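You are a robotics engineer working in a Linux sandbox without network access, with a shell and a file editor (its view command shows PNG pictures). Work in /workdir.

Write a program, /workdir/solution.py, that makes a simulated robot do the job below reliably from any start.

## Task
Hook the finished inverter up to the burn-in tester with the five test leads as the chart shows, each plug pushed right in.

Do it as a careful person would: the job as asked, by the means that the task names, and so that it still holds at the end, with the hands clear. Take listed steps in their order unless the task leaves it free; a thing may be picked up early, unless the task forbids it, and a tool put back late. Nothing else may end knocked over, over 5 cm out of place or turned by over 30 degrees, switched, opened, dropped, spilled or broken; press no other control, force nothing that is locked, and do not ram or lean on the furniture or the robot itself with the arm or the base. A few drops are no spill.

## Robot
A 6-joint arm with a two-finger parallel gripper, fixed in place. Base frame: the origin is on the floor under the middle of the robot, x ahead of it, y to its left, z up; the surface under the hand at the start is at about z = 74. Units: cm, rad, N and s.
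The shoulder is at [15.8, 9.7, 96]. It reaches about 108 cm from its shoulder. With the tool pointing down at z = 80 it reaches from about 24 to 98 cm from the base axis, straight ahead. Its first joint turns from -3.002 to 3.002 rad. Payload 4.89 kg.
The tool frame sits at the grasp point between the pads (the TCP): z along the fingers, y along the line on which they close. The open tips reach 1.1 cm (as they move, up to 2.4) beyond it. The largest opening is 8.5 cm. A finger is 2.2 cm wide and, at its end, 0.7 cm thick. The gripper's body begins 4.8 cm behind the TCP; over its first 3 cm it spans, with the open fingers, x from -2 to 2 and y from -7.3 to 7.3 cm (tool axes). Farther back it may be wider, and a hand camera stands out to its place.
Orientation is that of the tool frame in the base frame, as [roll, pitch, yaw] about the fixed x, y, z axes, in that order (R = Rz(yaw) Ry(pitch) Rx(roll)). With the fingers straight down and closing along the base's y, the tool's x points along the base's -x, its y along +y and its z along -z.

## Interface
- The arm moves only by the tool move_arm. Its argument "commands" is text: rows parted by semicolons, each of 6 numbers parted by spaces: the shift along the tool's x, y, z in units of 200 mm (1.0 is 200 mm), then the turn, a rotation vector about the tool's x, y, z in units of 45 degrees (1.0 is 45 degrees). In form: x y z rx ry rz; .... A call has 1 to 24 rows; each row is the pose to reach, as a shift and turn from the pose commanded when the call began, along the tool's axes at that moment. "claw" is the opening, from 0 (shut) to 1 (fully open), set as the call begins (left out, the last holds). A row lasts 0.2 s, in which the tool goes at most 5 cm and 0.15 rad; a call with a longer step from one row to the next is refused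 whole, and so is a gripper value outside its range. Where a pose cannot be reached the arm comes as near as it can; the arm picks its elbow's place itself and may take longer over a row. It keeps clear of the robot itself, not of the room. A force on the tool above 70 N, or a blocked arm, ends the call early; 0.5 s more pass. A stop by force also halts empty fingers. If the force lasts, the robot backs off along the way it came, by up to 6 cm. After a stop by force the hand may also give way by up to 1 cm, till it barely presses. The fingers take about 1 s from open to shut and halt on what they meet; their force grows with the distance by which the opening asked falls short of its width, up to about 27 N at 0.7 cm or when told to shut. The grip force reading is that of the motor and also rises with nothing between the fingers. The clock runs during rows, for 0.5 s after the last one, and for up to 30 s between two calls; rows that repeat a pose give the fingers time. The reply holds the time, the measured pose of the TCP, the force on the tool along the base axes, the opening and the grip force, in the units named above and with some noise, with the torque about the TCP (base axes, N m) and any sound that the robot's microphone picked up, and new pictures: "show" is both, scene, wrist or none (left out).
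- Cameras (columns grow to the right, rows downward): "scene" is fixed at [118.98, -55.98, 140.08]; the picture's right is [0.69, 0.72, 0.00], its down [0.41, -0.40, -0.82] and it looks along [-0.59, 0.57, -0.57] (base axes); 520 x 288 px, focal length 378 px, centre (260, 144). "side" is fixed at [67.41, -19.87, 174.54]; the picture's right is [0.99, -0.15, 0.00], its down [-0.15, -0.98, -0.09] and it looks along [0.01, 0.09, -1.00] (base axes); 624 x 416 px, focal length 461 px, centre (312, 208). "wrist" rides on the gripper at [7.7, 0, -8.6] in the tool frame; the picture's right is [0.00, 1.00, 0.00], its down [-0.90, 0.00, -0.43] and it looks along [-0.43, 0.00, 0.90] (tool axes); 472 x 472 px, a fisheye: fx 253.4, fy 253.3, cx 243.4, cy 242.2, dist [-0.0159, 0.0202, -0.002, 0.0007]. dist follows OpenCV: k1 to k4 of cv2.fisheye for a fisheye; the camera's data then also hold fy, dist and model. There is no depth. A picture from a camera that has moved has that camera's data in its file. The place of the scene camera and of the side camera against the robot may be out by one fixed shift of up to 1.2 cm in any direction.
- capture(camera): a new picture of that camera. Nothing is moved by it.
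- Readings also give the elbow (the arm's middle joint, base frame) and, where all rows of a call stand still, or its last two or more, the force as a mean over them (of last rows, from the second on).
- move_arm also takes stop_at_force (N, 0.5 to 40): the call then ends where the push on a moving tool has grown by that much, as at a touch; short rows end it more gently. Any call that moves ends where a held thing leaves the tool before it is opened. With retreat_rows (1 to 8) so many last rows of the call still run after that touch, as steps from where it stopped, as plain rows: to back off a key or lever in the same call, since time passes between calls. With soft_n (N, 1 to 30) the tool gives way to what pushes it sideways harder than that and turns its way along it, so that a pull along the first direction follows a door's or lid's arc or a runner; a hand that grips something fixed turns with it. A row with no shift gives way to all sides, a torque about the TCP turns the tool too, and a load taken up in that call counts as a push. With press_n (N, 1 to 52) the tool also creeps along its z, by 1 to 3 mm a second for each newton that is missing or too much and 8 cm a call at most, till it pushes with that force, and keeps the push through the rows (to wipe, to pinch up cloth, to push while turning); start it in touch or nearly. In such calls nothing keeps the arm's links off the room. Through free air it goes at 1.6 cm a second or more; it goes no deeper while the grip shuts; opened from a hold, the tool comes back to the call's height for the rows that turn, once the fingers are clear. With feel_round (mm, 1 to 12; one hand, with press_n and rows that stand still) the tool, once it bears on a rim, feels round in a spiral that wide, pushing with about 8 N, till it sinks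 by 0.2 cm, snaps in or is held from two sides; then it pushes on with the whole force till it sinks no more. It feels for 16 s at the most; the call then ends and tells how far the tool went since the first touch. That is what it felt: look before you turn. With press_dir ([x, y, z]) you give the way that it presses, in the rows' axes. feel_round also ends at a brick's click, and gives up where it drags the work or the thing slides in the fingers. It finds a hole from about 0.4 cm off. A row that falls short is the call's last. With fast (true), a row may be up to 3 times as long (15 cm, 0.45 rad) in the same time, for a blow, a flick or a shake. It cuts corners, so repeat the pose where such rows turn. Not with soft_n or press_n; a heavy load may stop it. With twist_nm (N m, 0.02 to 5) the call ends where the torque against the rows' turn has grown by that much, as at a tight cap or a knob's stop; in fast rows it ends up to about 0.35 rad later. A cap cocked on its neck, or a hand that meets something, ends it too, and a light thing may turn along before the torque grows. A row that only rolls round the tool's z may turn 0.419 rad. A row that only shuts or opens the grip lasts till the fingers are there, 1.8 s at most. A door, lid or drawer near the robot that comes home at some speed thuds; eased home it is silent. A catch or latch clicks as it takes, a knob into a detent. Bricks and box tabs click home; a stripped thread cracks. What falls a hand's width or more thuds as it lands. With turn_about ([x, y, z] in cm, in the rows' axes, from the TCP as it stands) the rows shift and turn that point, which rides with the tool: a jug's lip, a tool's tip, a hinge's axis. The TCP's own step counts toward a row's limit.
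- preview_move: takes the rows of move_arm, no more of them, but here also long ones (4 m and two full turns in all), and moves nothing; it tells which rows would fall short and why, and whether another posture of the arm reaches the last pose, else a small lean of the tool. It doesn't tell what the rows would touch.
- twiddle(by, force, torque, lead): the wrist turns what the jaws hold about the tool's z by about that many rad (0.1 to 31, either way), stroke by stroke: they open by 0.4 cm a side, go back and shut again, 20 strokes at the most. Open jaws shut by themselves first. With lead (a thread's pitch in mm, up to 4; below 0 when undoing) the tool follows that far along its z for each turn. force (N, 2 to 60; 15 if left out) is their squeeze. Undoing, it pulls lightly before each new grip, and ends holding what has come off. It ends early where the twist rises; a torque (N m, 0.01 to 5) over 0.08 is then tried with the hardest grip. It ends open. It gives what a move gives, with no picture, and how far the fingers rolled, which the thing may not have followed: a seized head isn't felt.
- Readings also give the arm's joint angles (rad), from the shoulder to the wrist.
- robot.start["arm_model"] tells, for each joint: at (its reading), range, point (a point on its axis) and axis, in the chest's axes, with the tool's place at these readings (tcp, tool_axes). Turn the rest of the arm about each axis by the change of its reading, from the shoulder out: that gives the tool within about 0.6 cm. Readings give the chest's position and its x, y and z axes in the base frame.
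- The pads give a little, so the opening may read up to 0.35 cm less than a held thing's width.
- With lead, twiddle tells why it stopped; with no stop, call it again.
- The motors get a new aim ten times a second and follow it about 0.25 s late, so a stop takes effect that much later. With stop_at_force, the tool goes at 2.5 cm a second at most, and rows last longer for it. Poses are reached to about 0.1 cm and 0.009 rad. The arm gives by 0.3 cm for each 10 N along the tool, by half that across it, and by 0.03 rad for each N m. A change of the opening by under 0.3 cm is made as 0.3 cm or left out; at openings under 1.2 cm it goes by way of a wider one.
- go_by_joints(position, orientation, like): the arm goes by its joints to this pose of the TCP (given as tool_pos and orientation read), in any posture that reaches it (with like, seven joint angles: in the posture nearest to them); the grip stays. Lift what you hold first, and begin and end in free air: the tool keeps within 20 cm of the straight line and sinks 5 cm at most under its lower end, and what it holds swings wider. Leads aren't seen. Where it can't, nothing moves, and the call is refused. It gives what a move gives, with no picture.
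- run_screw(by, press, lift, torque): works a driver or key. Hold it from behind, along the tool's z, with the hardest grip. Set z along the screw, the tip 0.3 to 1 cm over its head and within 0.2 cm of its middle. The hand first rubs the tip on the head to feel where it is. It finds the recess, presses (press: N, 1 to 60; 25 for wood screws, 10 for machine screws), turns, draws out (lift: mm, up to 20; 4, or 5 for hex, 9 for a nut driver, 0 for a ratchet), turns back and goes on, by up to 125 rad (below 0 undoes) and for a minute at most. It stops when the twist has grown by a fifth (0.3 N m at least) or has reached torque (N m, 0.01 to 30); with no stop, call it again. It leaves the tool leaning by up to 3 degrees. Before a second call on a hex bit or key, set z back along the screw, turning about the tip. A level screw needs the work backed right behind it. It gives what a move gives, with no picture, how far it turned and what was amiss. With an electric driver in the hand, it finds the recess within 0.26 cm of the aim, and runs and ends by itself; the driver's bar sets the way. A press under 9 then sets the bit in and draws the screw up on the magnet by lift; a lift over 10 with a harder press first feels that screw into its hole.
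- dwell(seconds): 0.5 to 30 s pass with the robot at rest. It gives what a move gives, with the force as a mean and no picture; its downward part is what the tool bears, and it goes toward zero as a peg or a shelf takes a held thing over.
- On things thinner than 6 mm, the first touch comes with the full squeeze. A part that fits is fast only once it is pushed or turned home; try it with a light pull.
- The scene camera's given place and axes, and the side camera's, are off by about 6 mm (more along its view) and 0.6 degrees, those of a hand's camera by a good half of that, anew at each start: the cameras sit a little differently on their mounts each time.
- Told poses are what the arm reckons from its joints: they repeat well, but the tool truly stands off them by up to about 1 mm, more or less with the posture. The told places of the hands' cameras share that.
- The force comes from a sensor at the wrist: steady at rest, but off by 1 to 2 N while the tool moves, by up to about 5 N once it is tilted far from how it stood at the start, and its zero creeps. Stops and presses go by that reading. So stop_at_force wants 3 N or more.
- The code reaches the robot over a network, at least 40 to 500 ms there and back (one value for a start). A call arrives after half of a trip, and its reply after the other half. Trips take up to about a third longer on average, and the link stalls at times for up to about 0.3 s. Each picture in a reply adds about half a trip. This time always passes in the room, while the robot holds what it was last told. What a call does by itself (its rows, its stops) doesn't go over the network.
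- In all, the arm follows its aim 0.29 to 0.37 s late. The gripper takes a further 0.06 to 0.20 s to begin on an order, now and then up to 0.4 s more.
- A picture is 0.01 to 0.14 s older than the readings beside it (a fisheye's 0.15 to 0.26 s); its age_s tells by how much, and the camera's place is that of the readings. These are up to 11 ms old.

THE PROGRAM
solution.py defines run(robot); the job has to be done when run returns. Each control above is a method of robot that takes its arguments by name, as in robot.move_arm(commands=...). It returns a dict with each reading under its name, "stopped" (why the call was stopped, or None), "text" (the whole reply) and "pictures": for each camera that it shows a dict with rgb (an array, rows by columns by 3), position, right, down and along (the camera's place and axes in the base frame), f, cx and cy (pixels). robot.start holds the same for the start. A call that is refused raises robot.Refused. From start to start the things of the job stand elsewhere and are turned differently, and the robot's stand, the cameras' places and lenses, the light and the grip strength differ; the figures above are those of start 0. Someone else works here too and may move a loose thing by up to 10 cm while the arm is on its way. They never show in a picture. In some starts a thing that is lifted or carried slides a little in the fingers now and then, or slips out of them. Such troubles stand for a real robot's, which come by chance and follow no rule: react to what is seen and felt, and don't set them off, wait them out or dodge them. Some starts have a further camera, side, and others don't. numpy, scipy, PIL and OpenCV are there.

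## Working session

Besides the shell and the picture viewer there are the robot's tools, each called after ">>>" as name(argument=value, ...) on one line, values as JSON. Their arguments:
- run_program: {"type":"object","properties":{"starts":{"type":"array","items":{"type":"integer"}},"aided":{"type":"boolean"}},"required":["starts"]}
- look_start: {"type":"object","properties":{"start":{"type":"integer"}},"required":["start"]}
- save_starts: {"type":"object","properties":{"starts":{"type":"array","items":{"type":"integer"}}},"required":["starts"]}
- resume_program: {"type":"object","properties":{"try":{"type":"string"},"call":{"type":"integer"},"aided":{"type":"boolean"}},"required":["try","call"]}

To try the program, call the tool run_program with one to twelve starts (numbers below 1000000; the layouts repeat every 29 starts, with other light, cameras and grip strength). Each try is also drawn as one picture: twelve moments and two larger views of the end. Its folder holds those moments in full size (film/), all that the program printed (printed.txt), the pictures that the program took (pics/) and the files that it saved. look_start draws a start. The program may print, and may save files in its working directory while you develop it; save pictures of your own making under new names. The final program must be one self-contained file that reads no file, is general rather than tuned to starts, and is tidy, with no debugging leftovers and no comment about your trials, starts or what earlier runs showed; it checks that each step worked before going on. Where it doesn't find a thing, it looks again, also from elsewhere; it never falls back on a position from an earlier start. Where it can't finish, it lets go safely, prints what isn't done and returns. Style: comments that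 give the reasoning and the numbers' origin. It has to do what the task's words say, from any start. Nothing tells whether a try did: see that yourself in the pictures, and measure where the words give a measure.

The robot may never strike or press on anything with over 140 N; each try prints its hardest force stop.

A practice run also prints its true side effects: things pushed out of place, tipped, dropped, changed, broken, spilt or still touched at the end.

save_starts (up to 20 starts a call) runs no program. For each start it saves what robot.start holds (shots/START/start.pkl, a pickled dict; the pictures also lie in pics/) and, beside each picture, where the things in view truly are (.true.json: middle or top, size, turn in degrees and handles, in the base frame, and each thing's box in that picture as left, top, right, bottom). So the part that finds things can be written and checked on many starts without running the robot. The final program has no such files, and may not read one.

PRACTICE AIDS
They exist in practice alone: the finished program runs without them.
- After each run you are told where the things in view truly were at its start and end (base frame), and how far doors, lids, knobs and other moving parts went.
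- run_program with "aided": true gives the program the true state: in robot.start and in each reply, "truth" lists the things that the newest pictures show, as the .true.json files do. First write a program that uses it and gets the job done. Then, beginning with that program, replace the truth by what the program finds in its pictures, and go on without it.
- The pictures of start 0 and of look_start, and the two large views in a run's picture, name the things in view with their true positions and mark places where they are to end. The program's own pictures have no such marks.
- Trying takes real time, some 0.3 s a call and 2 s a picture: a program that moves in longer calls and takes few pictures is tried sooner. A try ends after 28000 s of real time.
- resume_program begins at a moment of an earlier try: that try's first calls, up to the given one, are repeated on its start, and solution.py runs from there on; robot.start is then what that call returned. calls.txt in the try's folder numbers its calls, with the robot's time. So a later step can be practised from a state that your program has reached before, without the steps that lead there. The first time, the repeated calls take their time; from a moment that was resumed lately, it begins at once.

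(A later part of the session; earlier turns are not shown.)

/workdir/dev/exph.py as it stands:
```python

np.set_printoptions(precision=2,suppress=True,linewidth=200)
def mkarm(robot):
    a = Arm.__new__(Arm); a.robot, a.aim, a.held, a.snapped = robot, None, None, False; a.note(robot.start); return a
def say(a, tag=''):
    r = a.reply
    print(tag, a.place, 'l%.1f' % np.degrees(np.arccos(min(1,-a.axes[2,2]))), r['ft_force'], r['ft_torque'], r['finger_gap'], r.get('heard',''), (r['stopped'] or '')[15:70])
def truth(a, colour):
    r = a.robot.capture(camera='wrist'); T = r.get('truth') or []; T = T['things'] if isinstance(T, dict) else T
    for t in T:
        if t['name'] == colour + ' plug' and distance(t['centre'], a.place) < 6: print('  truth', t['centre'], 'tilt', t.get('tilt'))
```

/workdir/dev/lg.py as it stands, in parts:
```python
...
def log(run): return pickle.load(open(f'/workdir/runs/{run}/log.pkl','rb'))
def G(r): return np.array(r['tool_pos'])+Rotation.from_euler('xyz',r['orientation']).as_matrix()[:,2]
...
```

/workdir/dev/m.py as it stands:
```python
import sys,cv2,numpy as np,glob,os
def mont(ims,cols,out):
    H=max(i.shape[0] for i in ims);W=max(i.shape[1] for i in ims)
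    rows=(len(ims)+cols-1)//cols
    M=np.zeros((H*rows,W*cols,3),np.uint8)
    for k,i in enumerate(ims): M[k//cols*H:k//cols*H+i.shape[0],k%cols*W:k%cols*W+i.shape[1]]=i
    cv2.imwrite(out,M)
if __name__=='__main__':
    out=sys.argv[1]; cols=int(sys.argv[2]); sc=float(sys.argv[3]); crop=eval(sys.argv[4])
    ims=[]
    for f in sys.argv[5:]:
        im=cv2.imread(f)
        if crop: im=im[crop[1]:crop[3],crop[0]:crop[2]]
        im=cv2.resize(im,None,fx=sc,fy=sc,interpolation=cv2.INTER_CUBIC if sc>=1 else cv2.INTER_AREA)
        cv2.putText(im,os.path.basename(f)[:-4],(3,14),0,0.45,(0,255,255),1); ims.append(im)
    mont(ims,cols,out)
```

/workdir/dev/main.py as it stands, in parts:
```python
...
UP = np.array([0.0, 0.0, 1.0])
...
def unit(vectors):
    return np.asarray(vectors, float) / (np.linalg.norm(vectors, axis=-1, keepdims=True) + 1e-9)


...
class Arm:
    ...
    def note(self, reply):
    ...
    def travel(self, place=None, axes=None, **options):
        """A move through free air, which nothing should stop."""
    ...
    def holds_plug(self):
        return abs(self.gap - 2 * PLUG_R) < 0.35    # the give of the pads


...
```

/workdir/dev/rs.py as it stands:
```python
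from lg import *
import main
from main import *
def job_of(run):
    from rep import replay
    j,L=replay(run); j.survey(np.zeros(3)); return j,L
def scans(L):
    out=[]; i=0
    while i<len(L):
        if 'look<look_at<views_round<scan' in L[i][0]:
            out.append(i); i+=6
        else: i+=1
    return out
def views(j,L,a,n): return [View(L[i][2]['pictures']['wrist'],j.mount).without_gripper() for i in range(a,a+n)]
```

View /workdir/view/a.png

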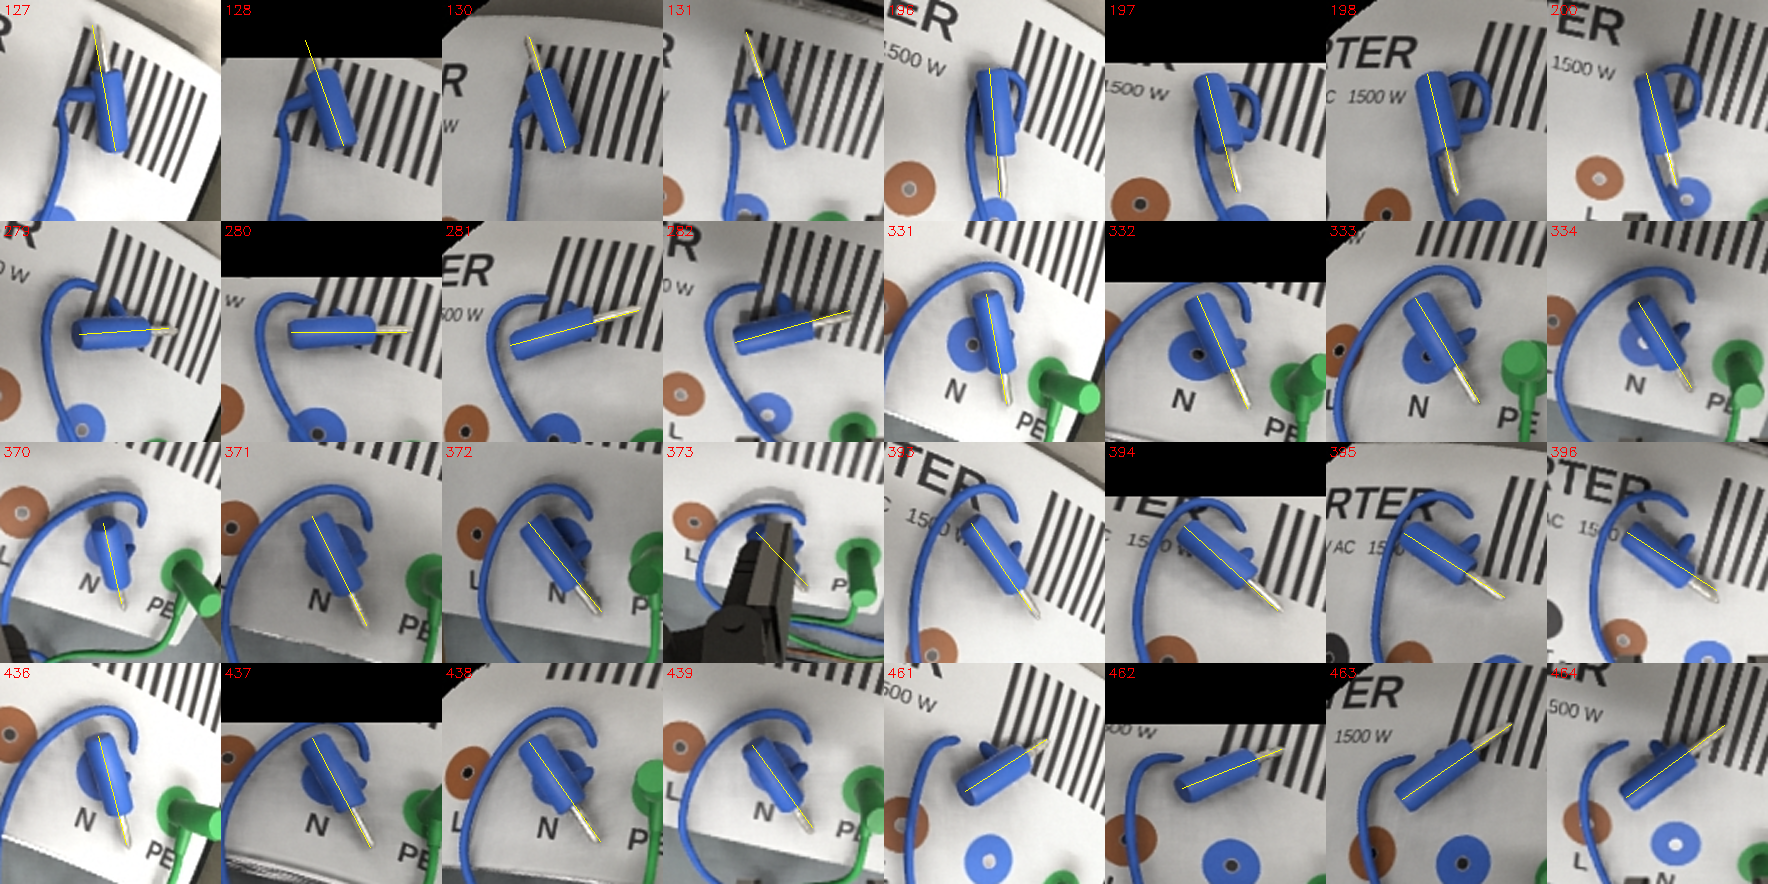

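View /workdir/view/b.png

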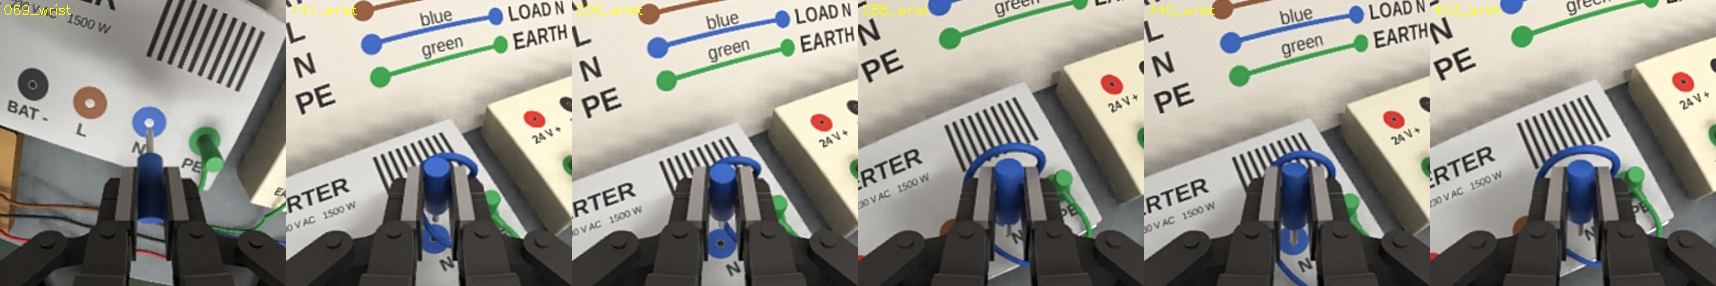

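```bash
cd /workdir/dev && cat lg.py; ls *.py | tr '\n' ' '; echo; ls ../runs/*/log.pkl | cut -d/ -f3 | tr '\n' ' '; echo; cat ../runs/052_start420/printed.txt ../runs/052_start424/printed.txt; head -c 600 ../runs/064_start475/calls.txt | head -3; grep -n capture ../runs/064_start475/calls.txt | head; sed -n 52,70p ../runs/064_start475/calls.txt | tr '\n' ';'; cat ../runs/064_start475/pics/069_wrist.json; ls ../runs/063_start668/pics | grep wrist.png | cut -c1-3 | tr '\n' ' '
```

```text
import pickle,numpy as np,cv2,sys
from m import mont
from scipy.spatial.transform import Rotation
np.set_printoptions(precision=2,suppress=True,linewidth=220)
def log(run): return pickle.load(open(f'/workdir/runs/{run}/log.pkl','rb'))
def G(r): return np.array(r['tool_pos'])+Rotation.from_euler('xyz',r['orientation']).as_matrix()[:,2]
def bgr(r,cam='wrist'): return r['pictures'][cam]['rgb'][:,:,::-1].copy()
def show(L,a=0,b=None,pref=''):
    for i,(t,k,r) in list(enumerate(L))[a:b]:
        if 'tool_pos' in r and t.startswith(pref):
            print(i,t[:44],{x:y for x,y in k.items() if x not in('commands','press_dir')},'t%.0f'%r['time'],G(r),'F',r['ft_force'],'gap',r['finger_gap'],r['gripper_force'],r.get('heard',''),r.get('the tool went since the first touch',''),(r['stopped'] or '')[:50])
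if __name__=='__main__':
    show(log(sys.argv[1]),int(sys.argv[2]),int(sys.argv[3]))
aided005.py arm.py build.py calib.py cam.py cams.py chart.py drops.py dv.py e1.py e2.py e3.py ed.py edit.py edit1.py exp.py exph.py fake.py force.py hb.py ih.py ih_data.py lean.py lg.py lib0.py lib1.py logs.py loose.py m.py main.py main_v1.py main_v10.py main_v11.py main_v2.py main_v3.py main_v4.py main_v5.py main_v6.py main_v7.py main_v8.py main_v9.py mont.py p0.py p407.py p411.py p463.py p475.py plugs.py rep.py rp.py rs.py sh.py sight.py spy.py st.py survey_run.py t1.py t10.py t11.py t12.py t13.py t14.py t15.py t16.py t17.py t18.py t19.py t2.py t20.py t21.py t22.py t23.py t24.py t3.py t4.py t5.py t6.py t7.py t8.py t9.py tl.py tl2.py tl3.py tl4.py tv.py tw.py watch.py wb1.py wb2.py wb3.py wb4.py wb5.py 
003_start0 004_start0 005_start14 005_start2 005_start23 005_start26 005_start4 005_start9 006_start1 006_start17 006_start27 006_start3 006_start31 006_start36 006_start7 006_start9 007_start100 007_start101 007_start102 007_start103 007_start104 007_start105 007_start106 007_start107 007_start108 007_start109 014_start217 019_start300 019_start301 019_start302 019_start304 019_start305 019_start306 019_start307 019_start309 019_start310 019_start311 032_start101 032_start211 032_start213 032_start214 032_start215 032_start220 032_start303 032_start308 032_start312 036_start314 036_start315 036_start317 036_start318 036_start320 036_start322 038_start319 038_start321 038_start400 038_start411 042_start402 042_start405 042_start406 043_start401 043_start403 043_start407 043_start409 050_start401 050_start407 050_start425 050_start431 052_start420 052_start424 
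FORCED SLIDE 0.8 cm -7 deg
The blue lead's plug for the tester: FORCED DROP.
 found [82.2  2.  79.9] tilt 90 pin -6 sc 0.55 err [-0.12 -0.01  0.1 ] z 79.8 tilt 90
 HOME 2
FORCED SLIDE 1.0 cm -10 deg
FORCED SLIDE 1.1 cm -6 deg
The red lead's plug for the tester: FORCED DROP.
 found [86.2 -2.2 74.5] tilt 90 pin -69 sc 0.40 err [-0.13  0.   -0.02] z 74.6 tilt 90
The red lead's plug for the tester: it is held awkwardly and is first laid on its box.
 found [60.1  8.7 79.9] tilt 90 pin -33 sc 0.60 err [-0.15 -0.05  0.13] z 79.8 tilt 90
 HOME 3
ALL RECOVERED
FORCED SLIDE 0.9 cm 3 deg
The blue lead's plug for the tester: FORCED DROP.
 found [92.  -2.1 76.8] tilt 90 pin -72 sc 0.46 err [ 0.09 -0.18 -0.04] z 76.8 tilt 91
The blue lead's plug for the tester: it is held awkwardly and is first laid on its box.
 found [77.4  8.2 79.8] tilt 90 pin 3 sc 0.56 err [ 0.12 -0.13 -0.08] z 79.8 tilt 90
 HOME 3
FORCED SLIDE 1.1 cm -5 deg
FORCED SLIDE 0.7 cm -6 deg
The red lead's plug for the inverter: FORCED DROP.
 found [46.1 -5.5 76.9] tilt 90 pin -102 sc 0.43 err [ 0.01 -0.06  0.08] z 76.8 tilt 90
 HOME 2
ALL RECOVERED
1 0.1 s capture
2 2.2 s move_arm
3 5.5 s move_arm
1:1 0.1 s capture
52 107.6 s move_arm;53 110.3 s move_arm;54 111.3 s move_arm;55 112.8 s move_arm;56 113.8 s move_arm;57 115.3 s move_arm;58 116.3 s move_arm;59 117.8 s move_arm;60 118.8 s move_arm;61 120.3 s move_arm;62 121.3 s move_arm;63 122.9 s move_arm;64 123.8 s move_arm;65 125.4 s move_arm;66 126.3 s move_arm;67 127.9 s move_arm;68 128.9 s move_arm;69 130.4 s move_arm;70 131.4 s move_arm;{"position": [62.9, 10.53, 97.14], "right": [0.9406, 0.3395, 0.0034], "down": [0.3059, -0.8517, 0.4255], "along": [0.1473, -0.3992, -0.905], "f": 253.4, "cx": 243.4, "cy": 242.2, "fy": 253.3, "dist": [-0.0159, 0.0202, -0.002, 0.0007], "model":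 "fisheye", "age_s": 0.184}000 003 005 006 007 009 010 011 013 015 018 027 038 047 060 068 079 087 104 112 123 131 140 148 158 165 176 184 195 203 248 249 250 251 252 253 255 257 258 259 272 273 274 275 276 277 279 280 281 283 289 297 298 299 300 301 302 
```

```bash
cd /workdir/dev && head -30 ih.py | cut -c1-160; cat > tq.py <<'EOF'
from lg import *
for run in ('052_start420',):
    L=log(run); n=0
    for i,(t,k,r) in enumerate(L):
        if ('tap_along' in t or 'find_hole' in t or 'hover' in t) and 'tool_pos' in r and n<42 and t.startswith('green'):
            R=Rotation.from_euler('xyz',r['orientation']).as_matrix(); n+=1
            print(i,t[:28],' '.join(f'{x[:4]}={y}' for x,y in k.items() if x not in('commands','press_dir','show')),G(r).round(2),'F',R.T@r['ft_force'],'T',(R.T@r['ft_torque']*100).round(1),r['ft_torque'])
EOF
python tq.py; python m.py ../view/b.png 6 2.0 "(170,190,320,370)" ../runs/064_start475/pics/069_wrist.png ../runs/063_start668/pics/203_wrist.png ../runs/063_start668/pics/184_wrist.png ../runs/064_start475/pics/027_wrist.png ../runs/064_start475/pics/047_wrist.png  ../runs/064_start475/pics/527_wrist.png
```

```text
from rs import *
import pickle
D=pickle.load(open('ih.pkl','rb'))
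def frame(r):
    R=Rotation.from_euler('xyz',r['orientation']).as_matrix(); return G(r),R
def fit(d,reach):
    held=Pose(*d['held']); view=View(d['hover']['pictures']['wrist'],d['mount'])
    place,R=frame(d['hover'])
    s=Sighting([view],d['who'].split()[0],d['hues'])
    way=np.cross(R[:,1],-UP)
    tip0=R@((held.top+5*held.axis)*[1,0,1])
    nominal=R@np.array([0,0,0])
    u,a=np.meshgrid(np.arange(-2,2,0.04),np.radians(np.arange(-30,30.1,1.5)))
    axes=(np.sin(a)[...,None]*way-np.cos(a)[...,None]*UP).reshape(-1,3)
    lean=math.degrees(math.acos(-R[2,2]))
    tips=(place+R[:,2]*0+u[...,None]*way-reach*UP).reshape(-1,3)
    sc=s.body_score(tips-3.4*axes,axes,0.08)
    b=sc.argmax()
    return u.ravel()[b]-tip0@way, math.degrees(a.ravel()[b])-math.degrees(math.asin((R@held.axis)@way)), sc[b], -tip0[2]
if __name__=='__main__':
  E=[]
  for d in D:
    held=Pose(*d['held']); place,R=frame(d['hover'])
    reach=-(R@(held.top+5*held.axis))[2]
    tr=G(d['touch'])[2]-d['panel']
    du,da,sc,_=fit(d,reach)
    odd=d['forced'] or d['dip']<.75
    if odd: print(d['run'],d['who'],'forced' if d['forced'] else 'dip','err %.2f %d sc %.2f'%(du,da,sc),'reach %.2f touch %.2f'%(reach,tr),'with touch %.2f %d'%
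    else: E.append((d['who'],du,da,sc,tr-reach))
  for w in sorted({e[0] for e in E}):
22 green I dropping<look<hover<  [64.57  8.57 87.53] F [ 0.22 -0.03 -0.1 ] T [ 1.  -2.8  0. ] [-0.03, 0.0, 0.0]
23 green I touch<find_hole<push stop=4 [64.61  8.59 83.77] F [ 0.03  0.22 -1.4 ] T [ 2.9 -2.1 -1. ] [-0.03, 0.02, 0.01]
24 green I dropping<tap<tap_alo  [64.63  8.47 84.81] F [ 0.38  0.14 -0.4 ] T [ 6.2 -5.2  0. ] [-0.07, 0.04, 0.0]
25 green I touch<tap<tap_along< stop=4 [64.64  8.52 83.79] F [ 0.17 -0.15 -1.4 ] T [-3.1 -3.2 -1. ] [-0.02, -0.04, 0.01]
26 green I dropping<tap<tap_alo  [64.51  8.72 84.84] F [-0.05 -0.44 -0.1 ] T [-5.5  3.3  1. ] [0.05, -0.04, -0.01]
27 green I touch<tap<tap_along< stop=4 [64.5   8.73 83.78] F [ 0.1   0.03 -0.6 ] T [-1.5 -1.6 -0. ] [-0.01, -0.02, 0.0]
28 green I dropping<tap<tap_alo  [64.76  8.35 84.79] F [-0.12 -0.26 -0.7 ] T [-2.   2.5  1. ] [0.03, -0.01, -0.01]
29 green I touch<tap<tap_along< stop=4 [64.74  8.37 83.78] F [ 0.22  0.29 -1.9 ] T [ 6.1 -2.   0. ] [-0.04, 0.05, 0.0]
30 green I dropping<tap<tap_alo  [64.51  8.87 84.82] F [ 0.25  0.2  -0.3 ] T [ 2.9 -2.1  1. ] [-0.03, 0.02, -0.01]
31 green I touch<tap<tap_along< stop=4 [64.52  8.87 83.75] F [ 0.09  0.35 -1.1 ] T [ 0.3 -0.9 -1. ] [-0.01, 0.0, 0.01]
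32 green I dropping<tap<tap_alo  [64.69  8.17 84.82] F [-0.43 -0.27 -0.3 ] T [-1.2  9.1  1. ] [0.09, 0.02, -0.01]
33 green I touch<tap<tap_along< stop=4 [64.68  8.15 83.75] F [ 0.26 -0.12 -1.5 ] T [-2.  -6.1 -1. ] [-0.05, -0.04, 0.01]
34 green I dropping<tap<tap_alo  [64.46  9.14 84.79] F [ 0.24 -0.66 -0.2 ] T [-6.2 -3.3 -1. ] [-0.01, -0.07, 0.01]
35 green I touch<tap<tap_along< stop=4 [64.45  9.15 83.74] F [ 0.05  0.44 -0.9 ] T [ 4.8 -1.5 -1. ] [-0.03, 0.04, 0.01]
36 green I dropping<tap<tap_alo  [64.81  8.   84.74] F [ 0.11 -0.28 -0.6 ] T [-2.2  0.3 -0. ] [0.01, -0.02, 0.0]
37 green I touch<tap<tap_along< stop=4 [64.85  7.98 83.19] F [ 0.33  0.55 -1.1 ] T [-10.7 -14.5  -4. ] [-0.1, -0.15, 0.04]
38 green I press_down<tap_along pres=14 [64.86  7.98 83.19] F [  1.25  -2.73 -12.9 ] T [ 1.6 -1.5 -8. ] [-0.02, 0.01, 0.08]
55 green T dropping<look<hover<  [74.41  8.55 87.51] F [-0.61  0.27 -0.41] T [ 3.7 10.7  1.9] [-0.11, 0.01, -0.03]
56 green T touch<find_hole<push stop=4 [74.4   8.4  82.34] F [-0.46  0.87  0.59] T [ 9.  14.3  3.1] [-0.16, -0.02, -0.06]
57 green T press_down<find_hole pres=14 feel=4 [74.39  8.35 81.27] F [-1.24 -0.48 -0.38] T [ 4.2 17.9  1.6] [-0.18, 0.03, -0.03]
```

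View /workdir/view/b.png

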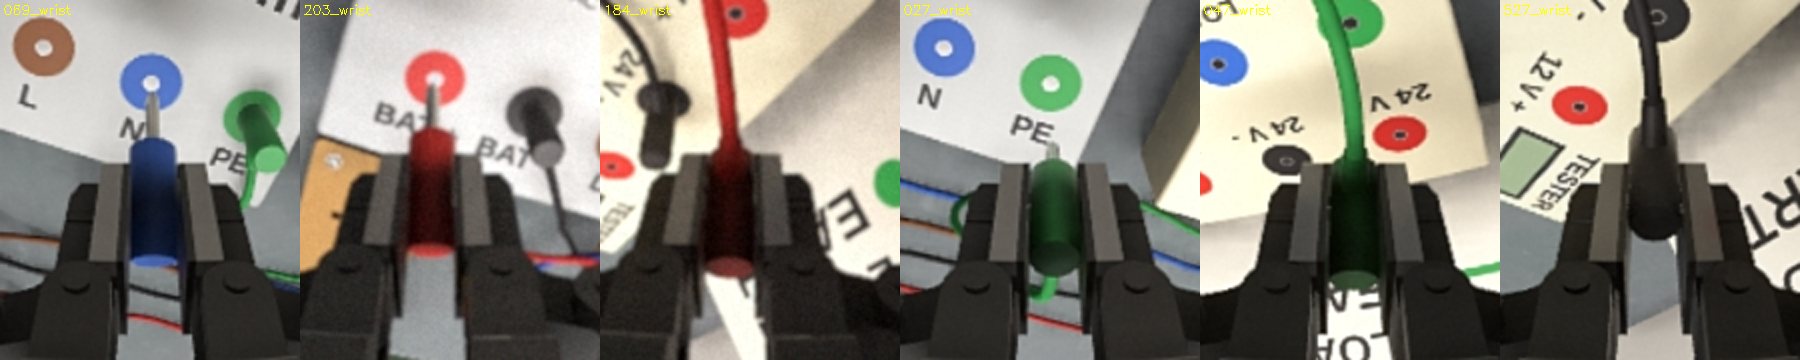

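```bash
cd /workdir/dev && cat > exp.py <<'EOF'

def run(robot):
    a = mkarm(robot); say(a, 'start'); truth(a, 'blue')
    p0 = a.place.copy(); line = unit(np.cross(a.axes[:, 1], UP)); print('line', line, 'toolx', a.axes[:, 0])
    def slow(place, step=STEP):
        start, frame = a.aim
        shift = frame.T @ (place - start); n = min(24, math.ceil(np.linalg.norm(shift) / step))
        a.aim = place, frame
        a.note(robot.move_arm(commands=';'.join('%.5f %.5f %.5f 0 0 0' % tuple(shift / 20 * k / n) for k in range(1, n + 1)), stop_at_force=4))
    a.travel(p0 - 2.6 * UP); slow(p0 - 5.0 * UP); say(a, 'touch'); truth(a, 'blue')
    mouth = np.r_[p0[:2], a.place[2]]; z = mouth[2]
    for k, off in enumerate(sorted(np.arange(-12, 13) * 0.2, key=abs)):
        p = np.r_[(mouth + off * line)[:2], z]
        a.travel(p + 1.0 * UP); slow(p - 0.9 * UP)
        print('%.1f:%.2f' % (off, a.place[2]), end=' ')
        if k % 5 == 4: truth(a, 'blue')
        if a.place[2] < z - 0.3: print('HOLE'); truth(a, 'blue'); break
        z = a.place[2]
EOF
(cat main.py exph.py exp.py; echo "STEP=5") > ../solution.py
```

```text
(no output)
```

>>> resume_program(try="064_start475", call=52, aided=true)

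```text
start 475: the program ran to its end; ended at 174 s after 59 calls; force stops 0; side effects: bt blue inverter plug is still touched; picture: runs/065_start475/film.png
truly, at the start (base frame, cm): red test lead middle [74.0, -14.7, 75.1]; red plug middle [53.5, -14.8, 76.9], turned 0.0 degrees; red plug middle [94.5, -14.8, 76.9], turned 180.0 degrees; black test lead middle [74.0, -11.9, 75.0]; black plug middle [50.9, -12.1, 76.9], turned 0.0 degrees; black plug middle [97.1, -12.1, 76.9], turned 180.0 degrees; brown test lead middle [74.0, -9.3, 75.1]; brown plug middle [53.5, -9.4, 76.9], turned 0.0 degrees; brown plug middle [94.5, -9.4, 76.9], turned 180.0 degrees; blue test lead middle [74.0, -6.5, 75.0]; blue plug middle [50.9, -6.7, 76.9], turned 0.0 degrees; blue plug middle [97.1, -6.7, 76.9], turned -180.0 degrees; green test lead middle [74.0, -3.9, 75.1]; green plug middle [53.5, -4.0, 76.9], turned 0.0 degrees; green plug middle [94.5, -4.0, 76.9], turned 180.0 degrees
truly, at the end (base frame, cm): red test lead middle [74.0, -14.7, 75.1]; red plug middle [53.5, -14.8, 76.9], turned 0.0 degrees; red plug middle [94.5, -14.8, 76.9], turned 180.0 degrees; black test lead middle [74.0, -11.9, 75.0]; black plug middle [50.9, -12.1, 76.9], turned 0.0 degrees; black plug middle [97.1, -12.1, 76.9], turned 180.0 degrees; brown test lead middle [74.0, -10.1, 75.1]; brown plug middle [53.5, -9.4, 76.9], turned -4.0 degrees; brown plug middle [94.5, -9.4, 76.9], turned -178.0 degrees; blue test lead middle [76.1, -8.0, 76.8]; blue plug middle [66.2, 1.8, 80.0], turned -147.0 degrees; blue plug middle [97.1, -6.7, 76.9], turned -174.0 degrees; green test lead middle [74.4, -4.9, 76.5]; green plug middle [69.7, 3.6, 79.9], turned -72.0 degrees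; green plug middle [79.5, 3.6, 79.9], turned -110.0 degrees; finished inverter middle [60.5, 6.6, 76.6], turned 0.0 degrees
start [65.56  3.41 87.42] l0.5 [-0.4, 0.0, -0.3] [0.01, -0.05, -0.01] 1.29  
  truth [65.5, 3.6, 85.2] tilt 32
line [ 0.34 -0.94  0.  ] toolx [-0.34  0.94  0.01]
touch [65.52  3.42 83.5 ] l0.5 [0.1, 0.4, 0.6] [-0.1, 0.03, 0.0] 1.29  1: the force on the tool changed by as much as was aske
  truth [65.5, 3.6, 81.4] tilt 35
0.0:83.37 -0.2:83.22 0.2:83.02 -0.4:82.82 0.4:82.65   truth [65.6, 3.6, 80.9] tilt 56
-0.6:82.37 0.6:82.19 -0.8:82.03 0.8:81.89 -1.0:81.74   truth [65.0, 5.0, 80.3] tilt 69
1.0:81.65 -1.2:81.57 1.2:81.45 -1.4:81.37 1.4:81.35   truth [65.8, 2.7, 80.1] tilt 75
-1.6:81.30 1.6:81.32 -1.8:81.31 1.8:81.29 -2.0:81.29   truth [64.7, 5.9, 80.0] tilt 77
2.0:81.28 -2.2:81.18 2.2:81.06 -2.4:81.05 2.4:81.05   truth [66.2, 1.8, 79.9] tilt 78
```

```bash
cd /workdir/dev && (cat main.py exph.py exp.py; echo "STEP=0.1") > ../solution.py
```

```text
(no output)
```

>>> resume_program(try="064_start475", call=52, aided=true)

```text
start 475: the program ran to its end; ended at 169 s after 33 calls; force stops 0; side effects: bt blue inverter plug is still touched; picture: runs/066_start475/film.png
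truly, at the start (base frame, cm): red test lead middle [74.0, -14.7, 75.1]; red plug middle [53.5, -14.8, 76.9], turned 0.0 degrees; red plug middle [94.5, -14.8, 76.9], turned 180.0 degrees; black test lead middle [74.0, -11.9, 75.0]; black plug middle [50.9, -12.1, 76.9], turned 0.0 degrees; black plug middle [97.1, -12.1, 76.9], turned 180.0 degrees; brown test lead middle [74.0, -9.3, 75.1]; brown plug middle [53.5, -9.4, 76.9], turned 0.0 degrees; brown plug middle [94.5, -9.4, 76.9], turned 180.0 degrees; blue test lead middle [74.0, -6.5, 75.0]; blue plug middle [50.9, -6.7, 76.9], turned 0.0 degrees; blue plug middle [97.1, -6.7, 76.9], turned -180.0 degrees; green test lead middle [74.0, -3.9, 75.1]; green plug middle [53.5, -4.0, 76.9], turned 0.0 degrees; green plug middle [94.5, -4.0, 76.9], turned 180.0 degrees
truly, at the end (base frame, cm): red test lead middle [74.0, -14.7, 75.1]; red plug middle [53.5, -14.8, 76.9], turned 0.0 degrees; red plug middle [94.5, -14.8, 76.9], turned 180.0 degrees; black test lead middle [74.0, -11.9, 75.0]; black plug middle [50.9, -12.1, 76.9], turned 0.0 degrees; black plug middle [97.1, -12.1, 76.9], turned 180.0 degrees; brown test lead middle [74.0, -10.1, 75.1]; brown plug middle [53.5, -9.4, 76.9], turned -3.0 degrees; brown plug middle [94.5, -9.4, 76.9], turned -179.0 degrees; blue test lead middle [76.0, -7.2, 75.3]; blue plug middle [65.9, 2.5, 81.0], turned -90.0 degrees; blue plug middle [97.1, -6.7, 76.9], turned -174.0 degrees; green test lead middle [74.5, -4.8, 76.5]; green plug middle [69.7, 3.6, 79.9], turned -72.0 degrees; green plug middle [79.5, 3.6, 79.9], turned -111.0 degrees; finished inverter middle [60.5, 6.6, 76.6], turned 0.0 degrees
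start [65.56  3.41 87.42] l0.5 [-0.4, 0.0, -0.3] [0.01, -0.05, -0.01] 1.29  
  truth [65.5, 3.6, 85.2] tilt 32
line [ 0.34 -0.94  0.  ] toolx [-0.34  0.94  0.01]
touch [65.52  3.44 83.56] l0.5 [-0.2, 0.4, 0.7] [-0.04, -0.03, 0.0] 1.29  15: the force on the tool changed by as much as was ask
  truth [65.5, 3.6, 81.4] tilt 32
0.0:83.54 -0.2:83.53 0.2:83.53 -0.4:83.54 0.4:83.52   truth [65.7, 3.2, 81.3] tilt 32
-0.6:83.53 0.6:83.51 -0.8:83.53 0.8:83.49 -1.0:83.51   truth [65.1, 4.6, 81.3] tilt 33
1.0:83.46 -1.2:83.52 1.2:83.19 HOLE
  truth [65.9, 2.5, 81.0] tilt 33
```

```bash
cd /workdir && cp dev/main_v11.py solution.py
```

```text
(no output)
```

```bash
cd /workdir/dev && cat > sl.py <<'EOF'
from lg import *
import glob
for f in sorted(glob.glob('../runs/*/log.pkl')):
    run=f.split('/')[2]
    if run[:3] in('042','043','052'): continue
    L=log(run); base=[]
    for i,(t,k,r) in enumerate(L):
        T=r.get('truth')
        if not T or 'tool_pos' not in r or not 1.0<r['finger_gap']<1.6: continue
        T=T['things'] if isinstance(T,dict) else T
        R=Rotation.from_euler('xyz',r['orientation']).as_matrix(); g=G(r)
        if -R[2,2]<0.9: continue
        x=np.cross(R[:,1],[0,0,-1])
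        for o in T:
            if o['name'].endswith('plug') and np.linalg.norm(o['centre']-g)<4:
                d=o['centre']-g; row=(round(d@x,2),round(d[2],2),o.get('tilt') or 0)
                if row[2]>4 or d[2]<-1.6: print(run,i,t[:14],'lean %d'%np.degrees(np.arccos(min(1,-R[2,2]))),'x %.2f z %.2f tilt %d'%row)
                else: base.append(row)
EOF
python sl.py | head -50
```

```text
Traceback (most recent call last):
  File "/workdir/dev/sl.py", line 7, in <module>
    for i,(t,k,r) in enumerate(L):
          ^^^^^^^
ValueError: not enough values to unpack (expected 3, got 2)
```

```bash
cd /workdir/dev && sed -i 's/L=log(run); base=\[\]/L=log(run); base=[]\n    if len(L[0])!=3: continue/' sl.py && python sl.py | head -50; grep -h -B0 -E "pin did not|jams|slid too far|gave way" ../runs/0{19,37,44,51,53,62,63,64}_*/printed.txt | sort | uniq -c; for d in ../runs/0{51,53,62,64}_*; do echo -n "$(basename $d | cut -c10-):$(wc -l < $d/calls.txt) "; done
```

```text
014_start217 73 brown I droppi lean 0 x -0.19 z -2.61 tilt 14
014_start217 74 brown I droppi lean 0 x -0.20 z -2.54 tilt 14
014_start217 75 brown I droppi lean 0 x -0.10 z -2.52 tilt 14
014_start217 76 brown I let_go lean 0 x -0.04 z -2.55 tilt 16
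014_start217 108 brown I shut_o lean 0 x -0.13 z -1.84 tilt 1
014_start217 109 brown I droppi lean 0 x -0.11 z -1.84 tilt 0
014_start217 110 brown I droppi lean 0 x -0.11 z -1.83 tilt 1
014_start217 111 brown I droppi lean 0 x -0.11 z -1.84 tilt 0
014_start217 112 brown I droppi lean 0 x -0.06 z -1.85 tilt 0
014_start217 113 brown I push_i lean 0 x -0.06 z -1.81 tilt 0
038_start319 62 blue T draw_ou lean 20 x -0.12 z -2.05 tilt 7
038_start319 63 blue T draw_ou lean 20 x -0.12 z -2.02 tilt 7
038_start319 64 blue T look<ho lean 20 x -0.15 z -2.09 tilt 8
038_start319 65 blue T push_in lean 20 x -0.18 z -2.03 tilt 8
038_start319 66 blue T press_d lean 20 x -0.56 z -1.81 tilt 31
038_start319 67 blue T rise_to lean 20 x -0.54 z -1.86 tilt 31
038_start319 68 blue T look<ho lean 20 x -0.56 z -1.87 tilt 31
038_start319 69 blue T push_in lean 20 x -0.49 z -1.81 tilt 31
038_start319 70 blue T press_d lean 21 x -0.62 z -1.79 tilt 41
038_start319 71 blue T rise_to lean 20 x -0.61 z -1.70 tilt 40
038_start319 72 blue T rise_to lean 20 x -0.62 z -1.73 tilt 40
038_start319 73 blue T lay_asi lean 25 x -0.03 z -1.73 tilt 31
038_start319 74 blue T let_go< lean 25 x -0.00 z -1.61 tilt 32
038_start319 93 blue T shut_on lean 25 x -2.32 z -1.22 tilt 90
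038_start319 94 blue T pick_up lean 25 x -2.29 z -1.16 tilt 90
038_start319 152 black T press_ lean 20 x -0.03 z -1.60 tilt 0
038_start411 22 green I push_i lean 0 x -0.04 z -1.37 tilt 5
038_start411 24 green I rock_i lean 0 x -0.06 z -1.31 tilt 6
038_start411 29 green I rock_i lean 10 x -0.29 z -1.33 tilt 5
038_start411 30 green I rock_i lean 10 x -0.30 z -1.34 tilt 5
038_start411 31 green I press_ lean 10 x -0.32 z -1.34 tilt 5
038_start411 32 green I rock_i lean 10 x -0.37 z -1.37 tilt 5
038_start411 33 green I rock_i lean 3 x 0.04 z -1.34 tilt 9
038_start411 34 green I rock_i lean 3 x -0.01 z -1.32 tilt 9
038_start411 35 green I press_ lean 3 x -0.00 z -1.38 tilt 9
038_start411 36 green I rock_i lean 3 x 0.01 z -1.36 tilt 9
038_start411 37 green I rock_i lean 17 x -0.50 z -1.26 tilt 12
038_start411 38 green I rock_i lean 17 x -0.52 z -1.28 tilt 12
038_start411 39 green I press_ lean 17 x -0.53 z -1.27 tilt 12
038_start411 40 green I rock_i lean 17 x -0.52 z -1.27 tilt 12
038_start411 41 green I rock_i lean 10 x 0.18 z -1.33 tilt 16
038_start411 42 green I rock_i lean 10 x 0.15 z -1.28 tilt 15
038_start411 43 green I press_ lean 10 x 0.15 z -1.27 tilt 15
038_start411 44 green I rise_t lean 10 x 0.10 z -1.36 tilt 15
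038_start411 60 green T shut_o lean 20 x 0.05 z -1.69 tilt 0
038_start411 61 green T draw_o lean 20 x 0.01 z -1.73 tilt 0
038_start411 62 green T draw_o lean 20 x 0.04 z -1.67 tilt 0
038_start411 63 green T look<h lean 19 x 0.11 z -1.69 tilt 0
038_start411 64 green T push_i lean 19 x 0.10 z -1.70 tilt 0
038_start411 65 green T press_ lean 20 x 0.09 z -1.69 tilt 0
      8 --
      2 The black lead's plug for the inverter: the pin jams in the hole.
      1 The black lead's plug for the tester: it gave way in the fingers.
      4 The black lead's plug for the tester: the pin did not find the hole.
      3 The blue lead's plug for the inverter: the pin did not find the hole.
      1 The blue lead's plug for the tester: the pin did not find the hole.
      1 The brown lead's plug for the tester: the pin did not find the hole.
      1 The red lead's plug for the inverter: the pin did not find the hole.
440:169 441:166 442:173 443:169 444:170 445:169 446:166 447:168 448:166 449:170 450:169 451:169 452:167 453:194 454:166 455:170 456:167 457:182 458:166 459:167 460:168 461:168 462:181 463:383 463:168 608:173 621:170 660:27 668:175 686:165 708:209 749:166 470:172 471:172 472:174 473:200 474:172 475:561 476:167 477:169 478:170 479:172 480:166 481:169 Traceback (most recent call last):
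  File "/workdir/dev/sl.py", line 18, in <module>
    if row[2]>4 or d[2]<-1.6: print(run,i,t[:14],'lean %d'%np.degrees(np.arccos(min(1,-R[2,2]))),'x %.2f z %.2f tilt %d'%row)
                              ~~~~~^^^^^^^^^^^^^^^^^^^^^^^^^^^^^^^^^^^^^^^^^^^^^^^^^^^^^^^^^^^^^^^^^^^^^^^^^^^^^^^^^^^^^^^^^^
BrokenPipeError: [Errno 32] Broken pipe
```

```bash
cd /workdir/dev && sed -n 14,53p ../runs/064_start475/calls.txt | awk '{printf "%s:%.1f ", $1, $2-p; p=$2}'; cat > exp.py <<'EOF'

def run(robot):
    a = mkarm(robot); say(a, 'start'); truth(a, COL)
    p0 = a.place.copy(); line = unit(np.cross(a.axes[:, 1], UP)); side = np.cross(UP, line)
    def slow(place, n=24):
        start, frame = a.aim
        shift = frame.T @ (place - start)
        a.aim = place, frame
        a.note(robot.move_arm(commands=';'.join('%.5f %.5f %.5f 0 0 0' % tuple(shift / 20 * k / n) for k in range(1, n + 1)), stop_at_force=4))
    if not a.holds_plug() or abs(p0[1] - 3.5) > 0.5: return
    for v, us in US:
        print('v', v, end=' | ')
        for off in us:
            p = np.r_[(p0 + off * line + v * side)[:2], Z]
            a.travel(np.r_[a.aim[0][:2], Z + 0.8]); a.travel(p + 0.8 * UP); slow(p - 0.9 * UP)
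            print('%.2f,%.2f:%.2f' % ((a.place - p0) @ line, (a.place - p0) @ side, a.place[2] - Z), end=' ')
        print()
    truth(a, COL)
EOF
(cat main.py exph.py exp.py; echo "COL='blue';Z=83.53;US=[(v,np.arange(0.8,1.95,0.1)) for v in (0,0.12,-0.12,0.24,-0.24)]") > ../solution.py
```

```text
14:31.7 15:1.3 16:2.4 17:1.0 18:1.5 19:1.0 20:1.1 21:2.8 22:3.4 23:3.2 24:2.7 25:2.8 26:1.8 27:1.1 28:1.0 29:2.9 30:1.3 31:2.5 32:0.9 33:1.6 34:0.9 35:1.2 36:2.7 37:3.2 38:5.0 39:2.8 40:2.7 41:2.8 42:2.2 43:1.1 44:1.0 45:2.9 46:1.3 47:2.4 48:1.0 49:1.3 50:1.0 51:1.4 52:2.7 53:2.7 
```

>>> resume_program(try="064_start475", call=52, aided=true)

```text
start 475: the program ran to its end; ended at 519 s after 182 calls; force stops 0; side effects: bt blue inverter plug is still touched; picture: runs/067_start475/film.png
truly, at the start (base frame, cm): red test lead middle [74.0, -14.7, 75.1]; red plug middle [53.5, -14.8, 76.9], turned 0.0 degrees; red plug middle [94.5, -14.8, 76.9], turned 180.0 degrees; black test lead middle [74.0, -11.9, 75.0]; black plug middle [50.9, -12.1, 76.9], turned 0.0 degrees; black plug middle [97.1, -12.1, 76.9], turned 180.0 degrees; brown test lead middle [74.0, -9.3, 75.1]; brown plug middle [53.5, -9.4, 76.9], turned 0.0 degrees; brown plug middle [94.5, -9.4, 76.9], turned 180.0 degrees; blue test lead middle [74.0, -6.5, 75.0]; blue plug middle [50.9, -6.7, 76.9], turned 0.0 degrees; blue plug middle [97.1, -6.7, 76.9], turned -180.0 degrees; green test lead middle [74.0, -3.9, 75.1]; green plug middle [53.5, -4.0, 76.9], turned 0.0 degrees; green plug middle [94.5, -4.0, 76.9], turned 180.0 degrees
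truly, at the end (base frame, cm): red test lead middle [74.0, -14.7, 75.1]; red plug middle [53.5, -14.8, 76.9], turned 0.0 degrees; red plug middle [94.5, -14.8, 76.9], turned 180.0 degrees; black test lead middle [74.0, -11.9, 75.0]; black plug middle [50.9, -12.1, 76.9], turned 0.0 degrees; black plug middle [97.1, -12.1, 76.9], turned 180.0 degrees; brown test lead middle [74.0, -10.4, 75.1]; brown plug middle [53.5, -9.4, 76.9], turned -6.0 degrees; brown plug middle [94.5, -9.4, 76.9], turned -177.0 degrees; blue test lead middle [75.9, -7.5, 75.2]; blue plug middle [65.8, 2.1, 80.9], turned -101.0 degrees; blue plug middle [97.1, -6.7, 76.9], turned -174.0 degrees; green test lead middle [74.3, -4.9, 76.4]; green plug middle [69.7, 3.6, 79.9], turned -82.0 degrees; green plug middle [79.5, 3.6, 79.9], turned -110.0 degrees; finished inverter middle [60.5, 6.6, 76.6], turned 0.0 degrees
start [65.56  3.41 87.42] l0.5 [-0.4, 0.0, -0.3] [0.01, -0.05, -0.01] 1.29  
  truth [65.5, 3.6, 85.2] tilt 32
v 0 | 0.75,-0.02:0.02 0.90,0.06:0.04 1.09,-0.02:-0.07 1.01,-0.01:-0.02 1.21,0.00:-0.35 1.28,-0.00:-0.38 1.37,-0.00:-0.42 1.54,0.02:-0.27 1.64,0.02:-0.22 1.65,-0.03:-0.61 1.83,-0.03:-0.47 1.88,0.02:-0.46 
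v 0.12 | 0.82,0.12:-0.37 0.87,0.08:-0.36 1.03,0.18:-0.35 1.08,0.13:-0.37 1.23,0.10:-0.36 1.30,0.19:-0.36 1.44,0.04:-0.38 1.47,0.17:-0.40 1.59,0.13:-0.38 1.69,0.05:-0.47 1.82,0.11:-0.53 1.87,0.12:-0.55 
v -0.12 | 0.79,-0.09:-0.45 0.92,-0.12:-0.46 0.95,-0.18:-0.47 1.14,-0.05:-0.47 1.24,-0.18:-0.46 1.32,-0.14:-0.46 1.32,-0.10:-0.49 1.59,-0.15:-0.49 1.60,-0.14:-0.50 1.70,-0.08:-0.55 1.81,-0.10:-0.69 1.89,-0.14:-0.74 
v 0.24 | 0.77,0.20:-0.55 0.87,0.19:-0.57 1.00,0.28:-0.56 1.12,0.27:-0.57 1.23,0.21:-0.56 1.26,0.22:-0.57 1.39,0.20:-0.57 1.50,0.26:-0.58 1.62,0.20:-0.63 1.72,0.22:-0.64 1.78,0.29:-0.66 1.87,0.23:-0.68 
v -0.24 | 0.79,-0.19:-0.68 0.92,-0.25:-0.70 1.02,-0.28:-0.69 1.11,-0.22:-0.68 1.16,-0.28:-0.68 1.27,-0.19:-0.68 1.48,-0.25:-0.72 1.53,-0.30:-0.73 1.60,-0.19:-0.73 1.65,-0.25:-0.76 1.68,-0.25:-0.75 1.82,-0.28:-0.75 
  truth [65.8, 2.1, 80.9] tilt 49
```

```bash
cd /workdir/dev && (cat main.py exph.py exp.py; echo "COL='green';Z=83.1;US=[(v,np.arange(-0.5,0.55,0.1)) for v in (0,0.12,-0.12,0.24,-0.24)]") > ../solution.py
```

```text
(no output)
```

>>> resume_program(try="064_start475", call=22, aided=true)

```text
start 475: the program ran to its end; ended at 367 s after 167 calls; force stops 0; side effects: bt green inverter plug is still touched; picture: runs/068_start475/film.png
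truly, at the start (base frame, cm): red test lead middle [74.0, -14.7, 75.1]; red plug middle [53.5, -14.8, 76.9], turned 0.0 degrees; red plug middle [94.5, -14.8, 76.9], turned 180.0 degrees; black test lead middle [74.0, -11.9, 75.0]; black plug middle [50.9, -12.1, 76.9], turned 0.0 degrees; black plug middle [97.1, -12.1, 76.9], turned 180.0 degrees; brown test lead middle [74.0, -9.3, 75.1]; brown plug middle [53.5, -9.4, 76.9], turned 0.0 degrees; brown plug middle [94.5, -9.4, 76.9], turned 180.0 degrees; blue test lead middle [74.0, -6.5, 75.0]; blue plug middle [50.9, -6.7, 76.9], turned 0.0 degrees; blue plug middle [97.1, -6.7, 76.9], turned -180.0 degrees; green test lead middle [74.0, -3.9, 75.1]; green plug middle [53.5, -4.0, 76.9], turned 0.0 degrees; green plug middle [94.5, -4.0, 76.9], turned 180.0 degrees
truly, at the end (base frame, cm): red test lead middle [74.0, -14.7, 75.1]; red plug middle [53.5, -14.8, 76.9], turned 0.0 degrees; red plug middle [94.5, -14.8, 76.9], turned 180.0 degrees; black test lead middle [74.0, -11.9, 75.0]; black plug middle [50.9, -12.1, 76.9], turned 0.0 degrees; black plug middle [97.1, -12.1, 76.9], turned 180.0 degrees; brown test lead middle [74.0, -9.3, 75.1]; brown plug middle [53.5, -9.4, 76.9], turned 0.0 degrees; brown plug middle [94.5, -9.4, 76.9], turned 180.0 degrees; blue test lead middle [74.0, -6.6, 75.0]; blue plug middle [50.9, -6.7, 76.9], turned 0.0 degrees; blue plug middle [97.1, -6.7, 76.9], turned 180.0 degrees; green test lead middle [76.5, -3.9, 76.3]; green plug middle [69.6, 3.0, 81.7], turned -70.0 degrees; green plug middle [94.5, -4.0, 76.9], turned 179.0 degrees; finished inverter middle [60.5, 6.6, 76.6], turned 0.0 degrees
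start [69.71  3.52 82.45] l0.1 [0.6, 0.5, -0.2] [-0.05, -0.01, 0.02] 1.22  2: the force on the tool changed by as much as was aske
  truth [69.7, 3.6, 81.1] tilt 0
v 0 | -0.54,-0.00:-0.01 -0.36,-0.01:-0.03 -0.37,0.01:-0.04 -0.08,-0.00:-0.34 -0.05,-0.01:-0.36 -0.03,-0.01:-0.54 -0.02,0.01:-0.68 0.23,-0.05:-0.02 0.32,0.03:-0.04 0.40,-0.01:-0.02 0.46,0.04:-0.02 
v 0.12 | -0.49,0.14:-0.04 -0.39,0.08:-0.01 -0.34,0.15:-0.02 -0.10,0.05:-0.24 -0.17,0.11:-0.10 0.00,0.09:-0.12 0.11,0.17:-0.04 0.23,0.15:-0.06 0.28,0.07:-0.05 0.43,0.17:-0.03 0.49,0.07:-0.05 
v -0.12 | -0.50,-0.09:-0.05 -0.42,-0.11:-0.03 -0.30,-0.16:-0.03 -0.11,-0.02:-0.28 -0.18,-0.16:-0.06 -0.04,-0.08:-0.27 0.05,-0.07:-0.21 0.21,-0.24:-0.04 0.41,-0.13:-0.03 0.33,-0.09:-0.05 0.56,-0.15:-0.05 
v 0.24 | -0.53,0.28:-0.04 -0.45,0.26:-0.03 -0.25,0.26:-0.04 -0.19,0.20:-0.05 -0.13,0.23:-0.06 0.03,0.23:-0.06 0.08,0.28:-0.04 0.20,0.22:-0.05 0.31,0.20:-0.05 0.43,0.28:-0.07 0.47,0.24:-0.05 
v -0.24 | -0.52,-0.26:-0.04 -0.37,-0.25:-0.05 -0.31,-0.22:-0.03 -0.21,-0.26:-0.06 -0.12,-0.20:-0.05 -0.02,-0.25:-0.04 0.15,-0.27:-0.05 0.21,-0.24:-0.07 0.27,-0.20:-0.06 0.39,-0.24:-0.05 0.49,-0.30:-0.06 
  truth [69.6, 3.0, 81.7] tilt 2
```

```bash
cd /workdir && cp dev/main_v11.py solution.py
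```

```text
(no output)
```

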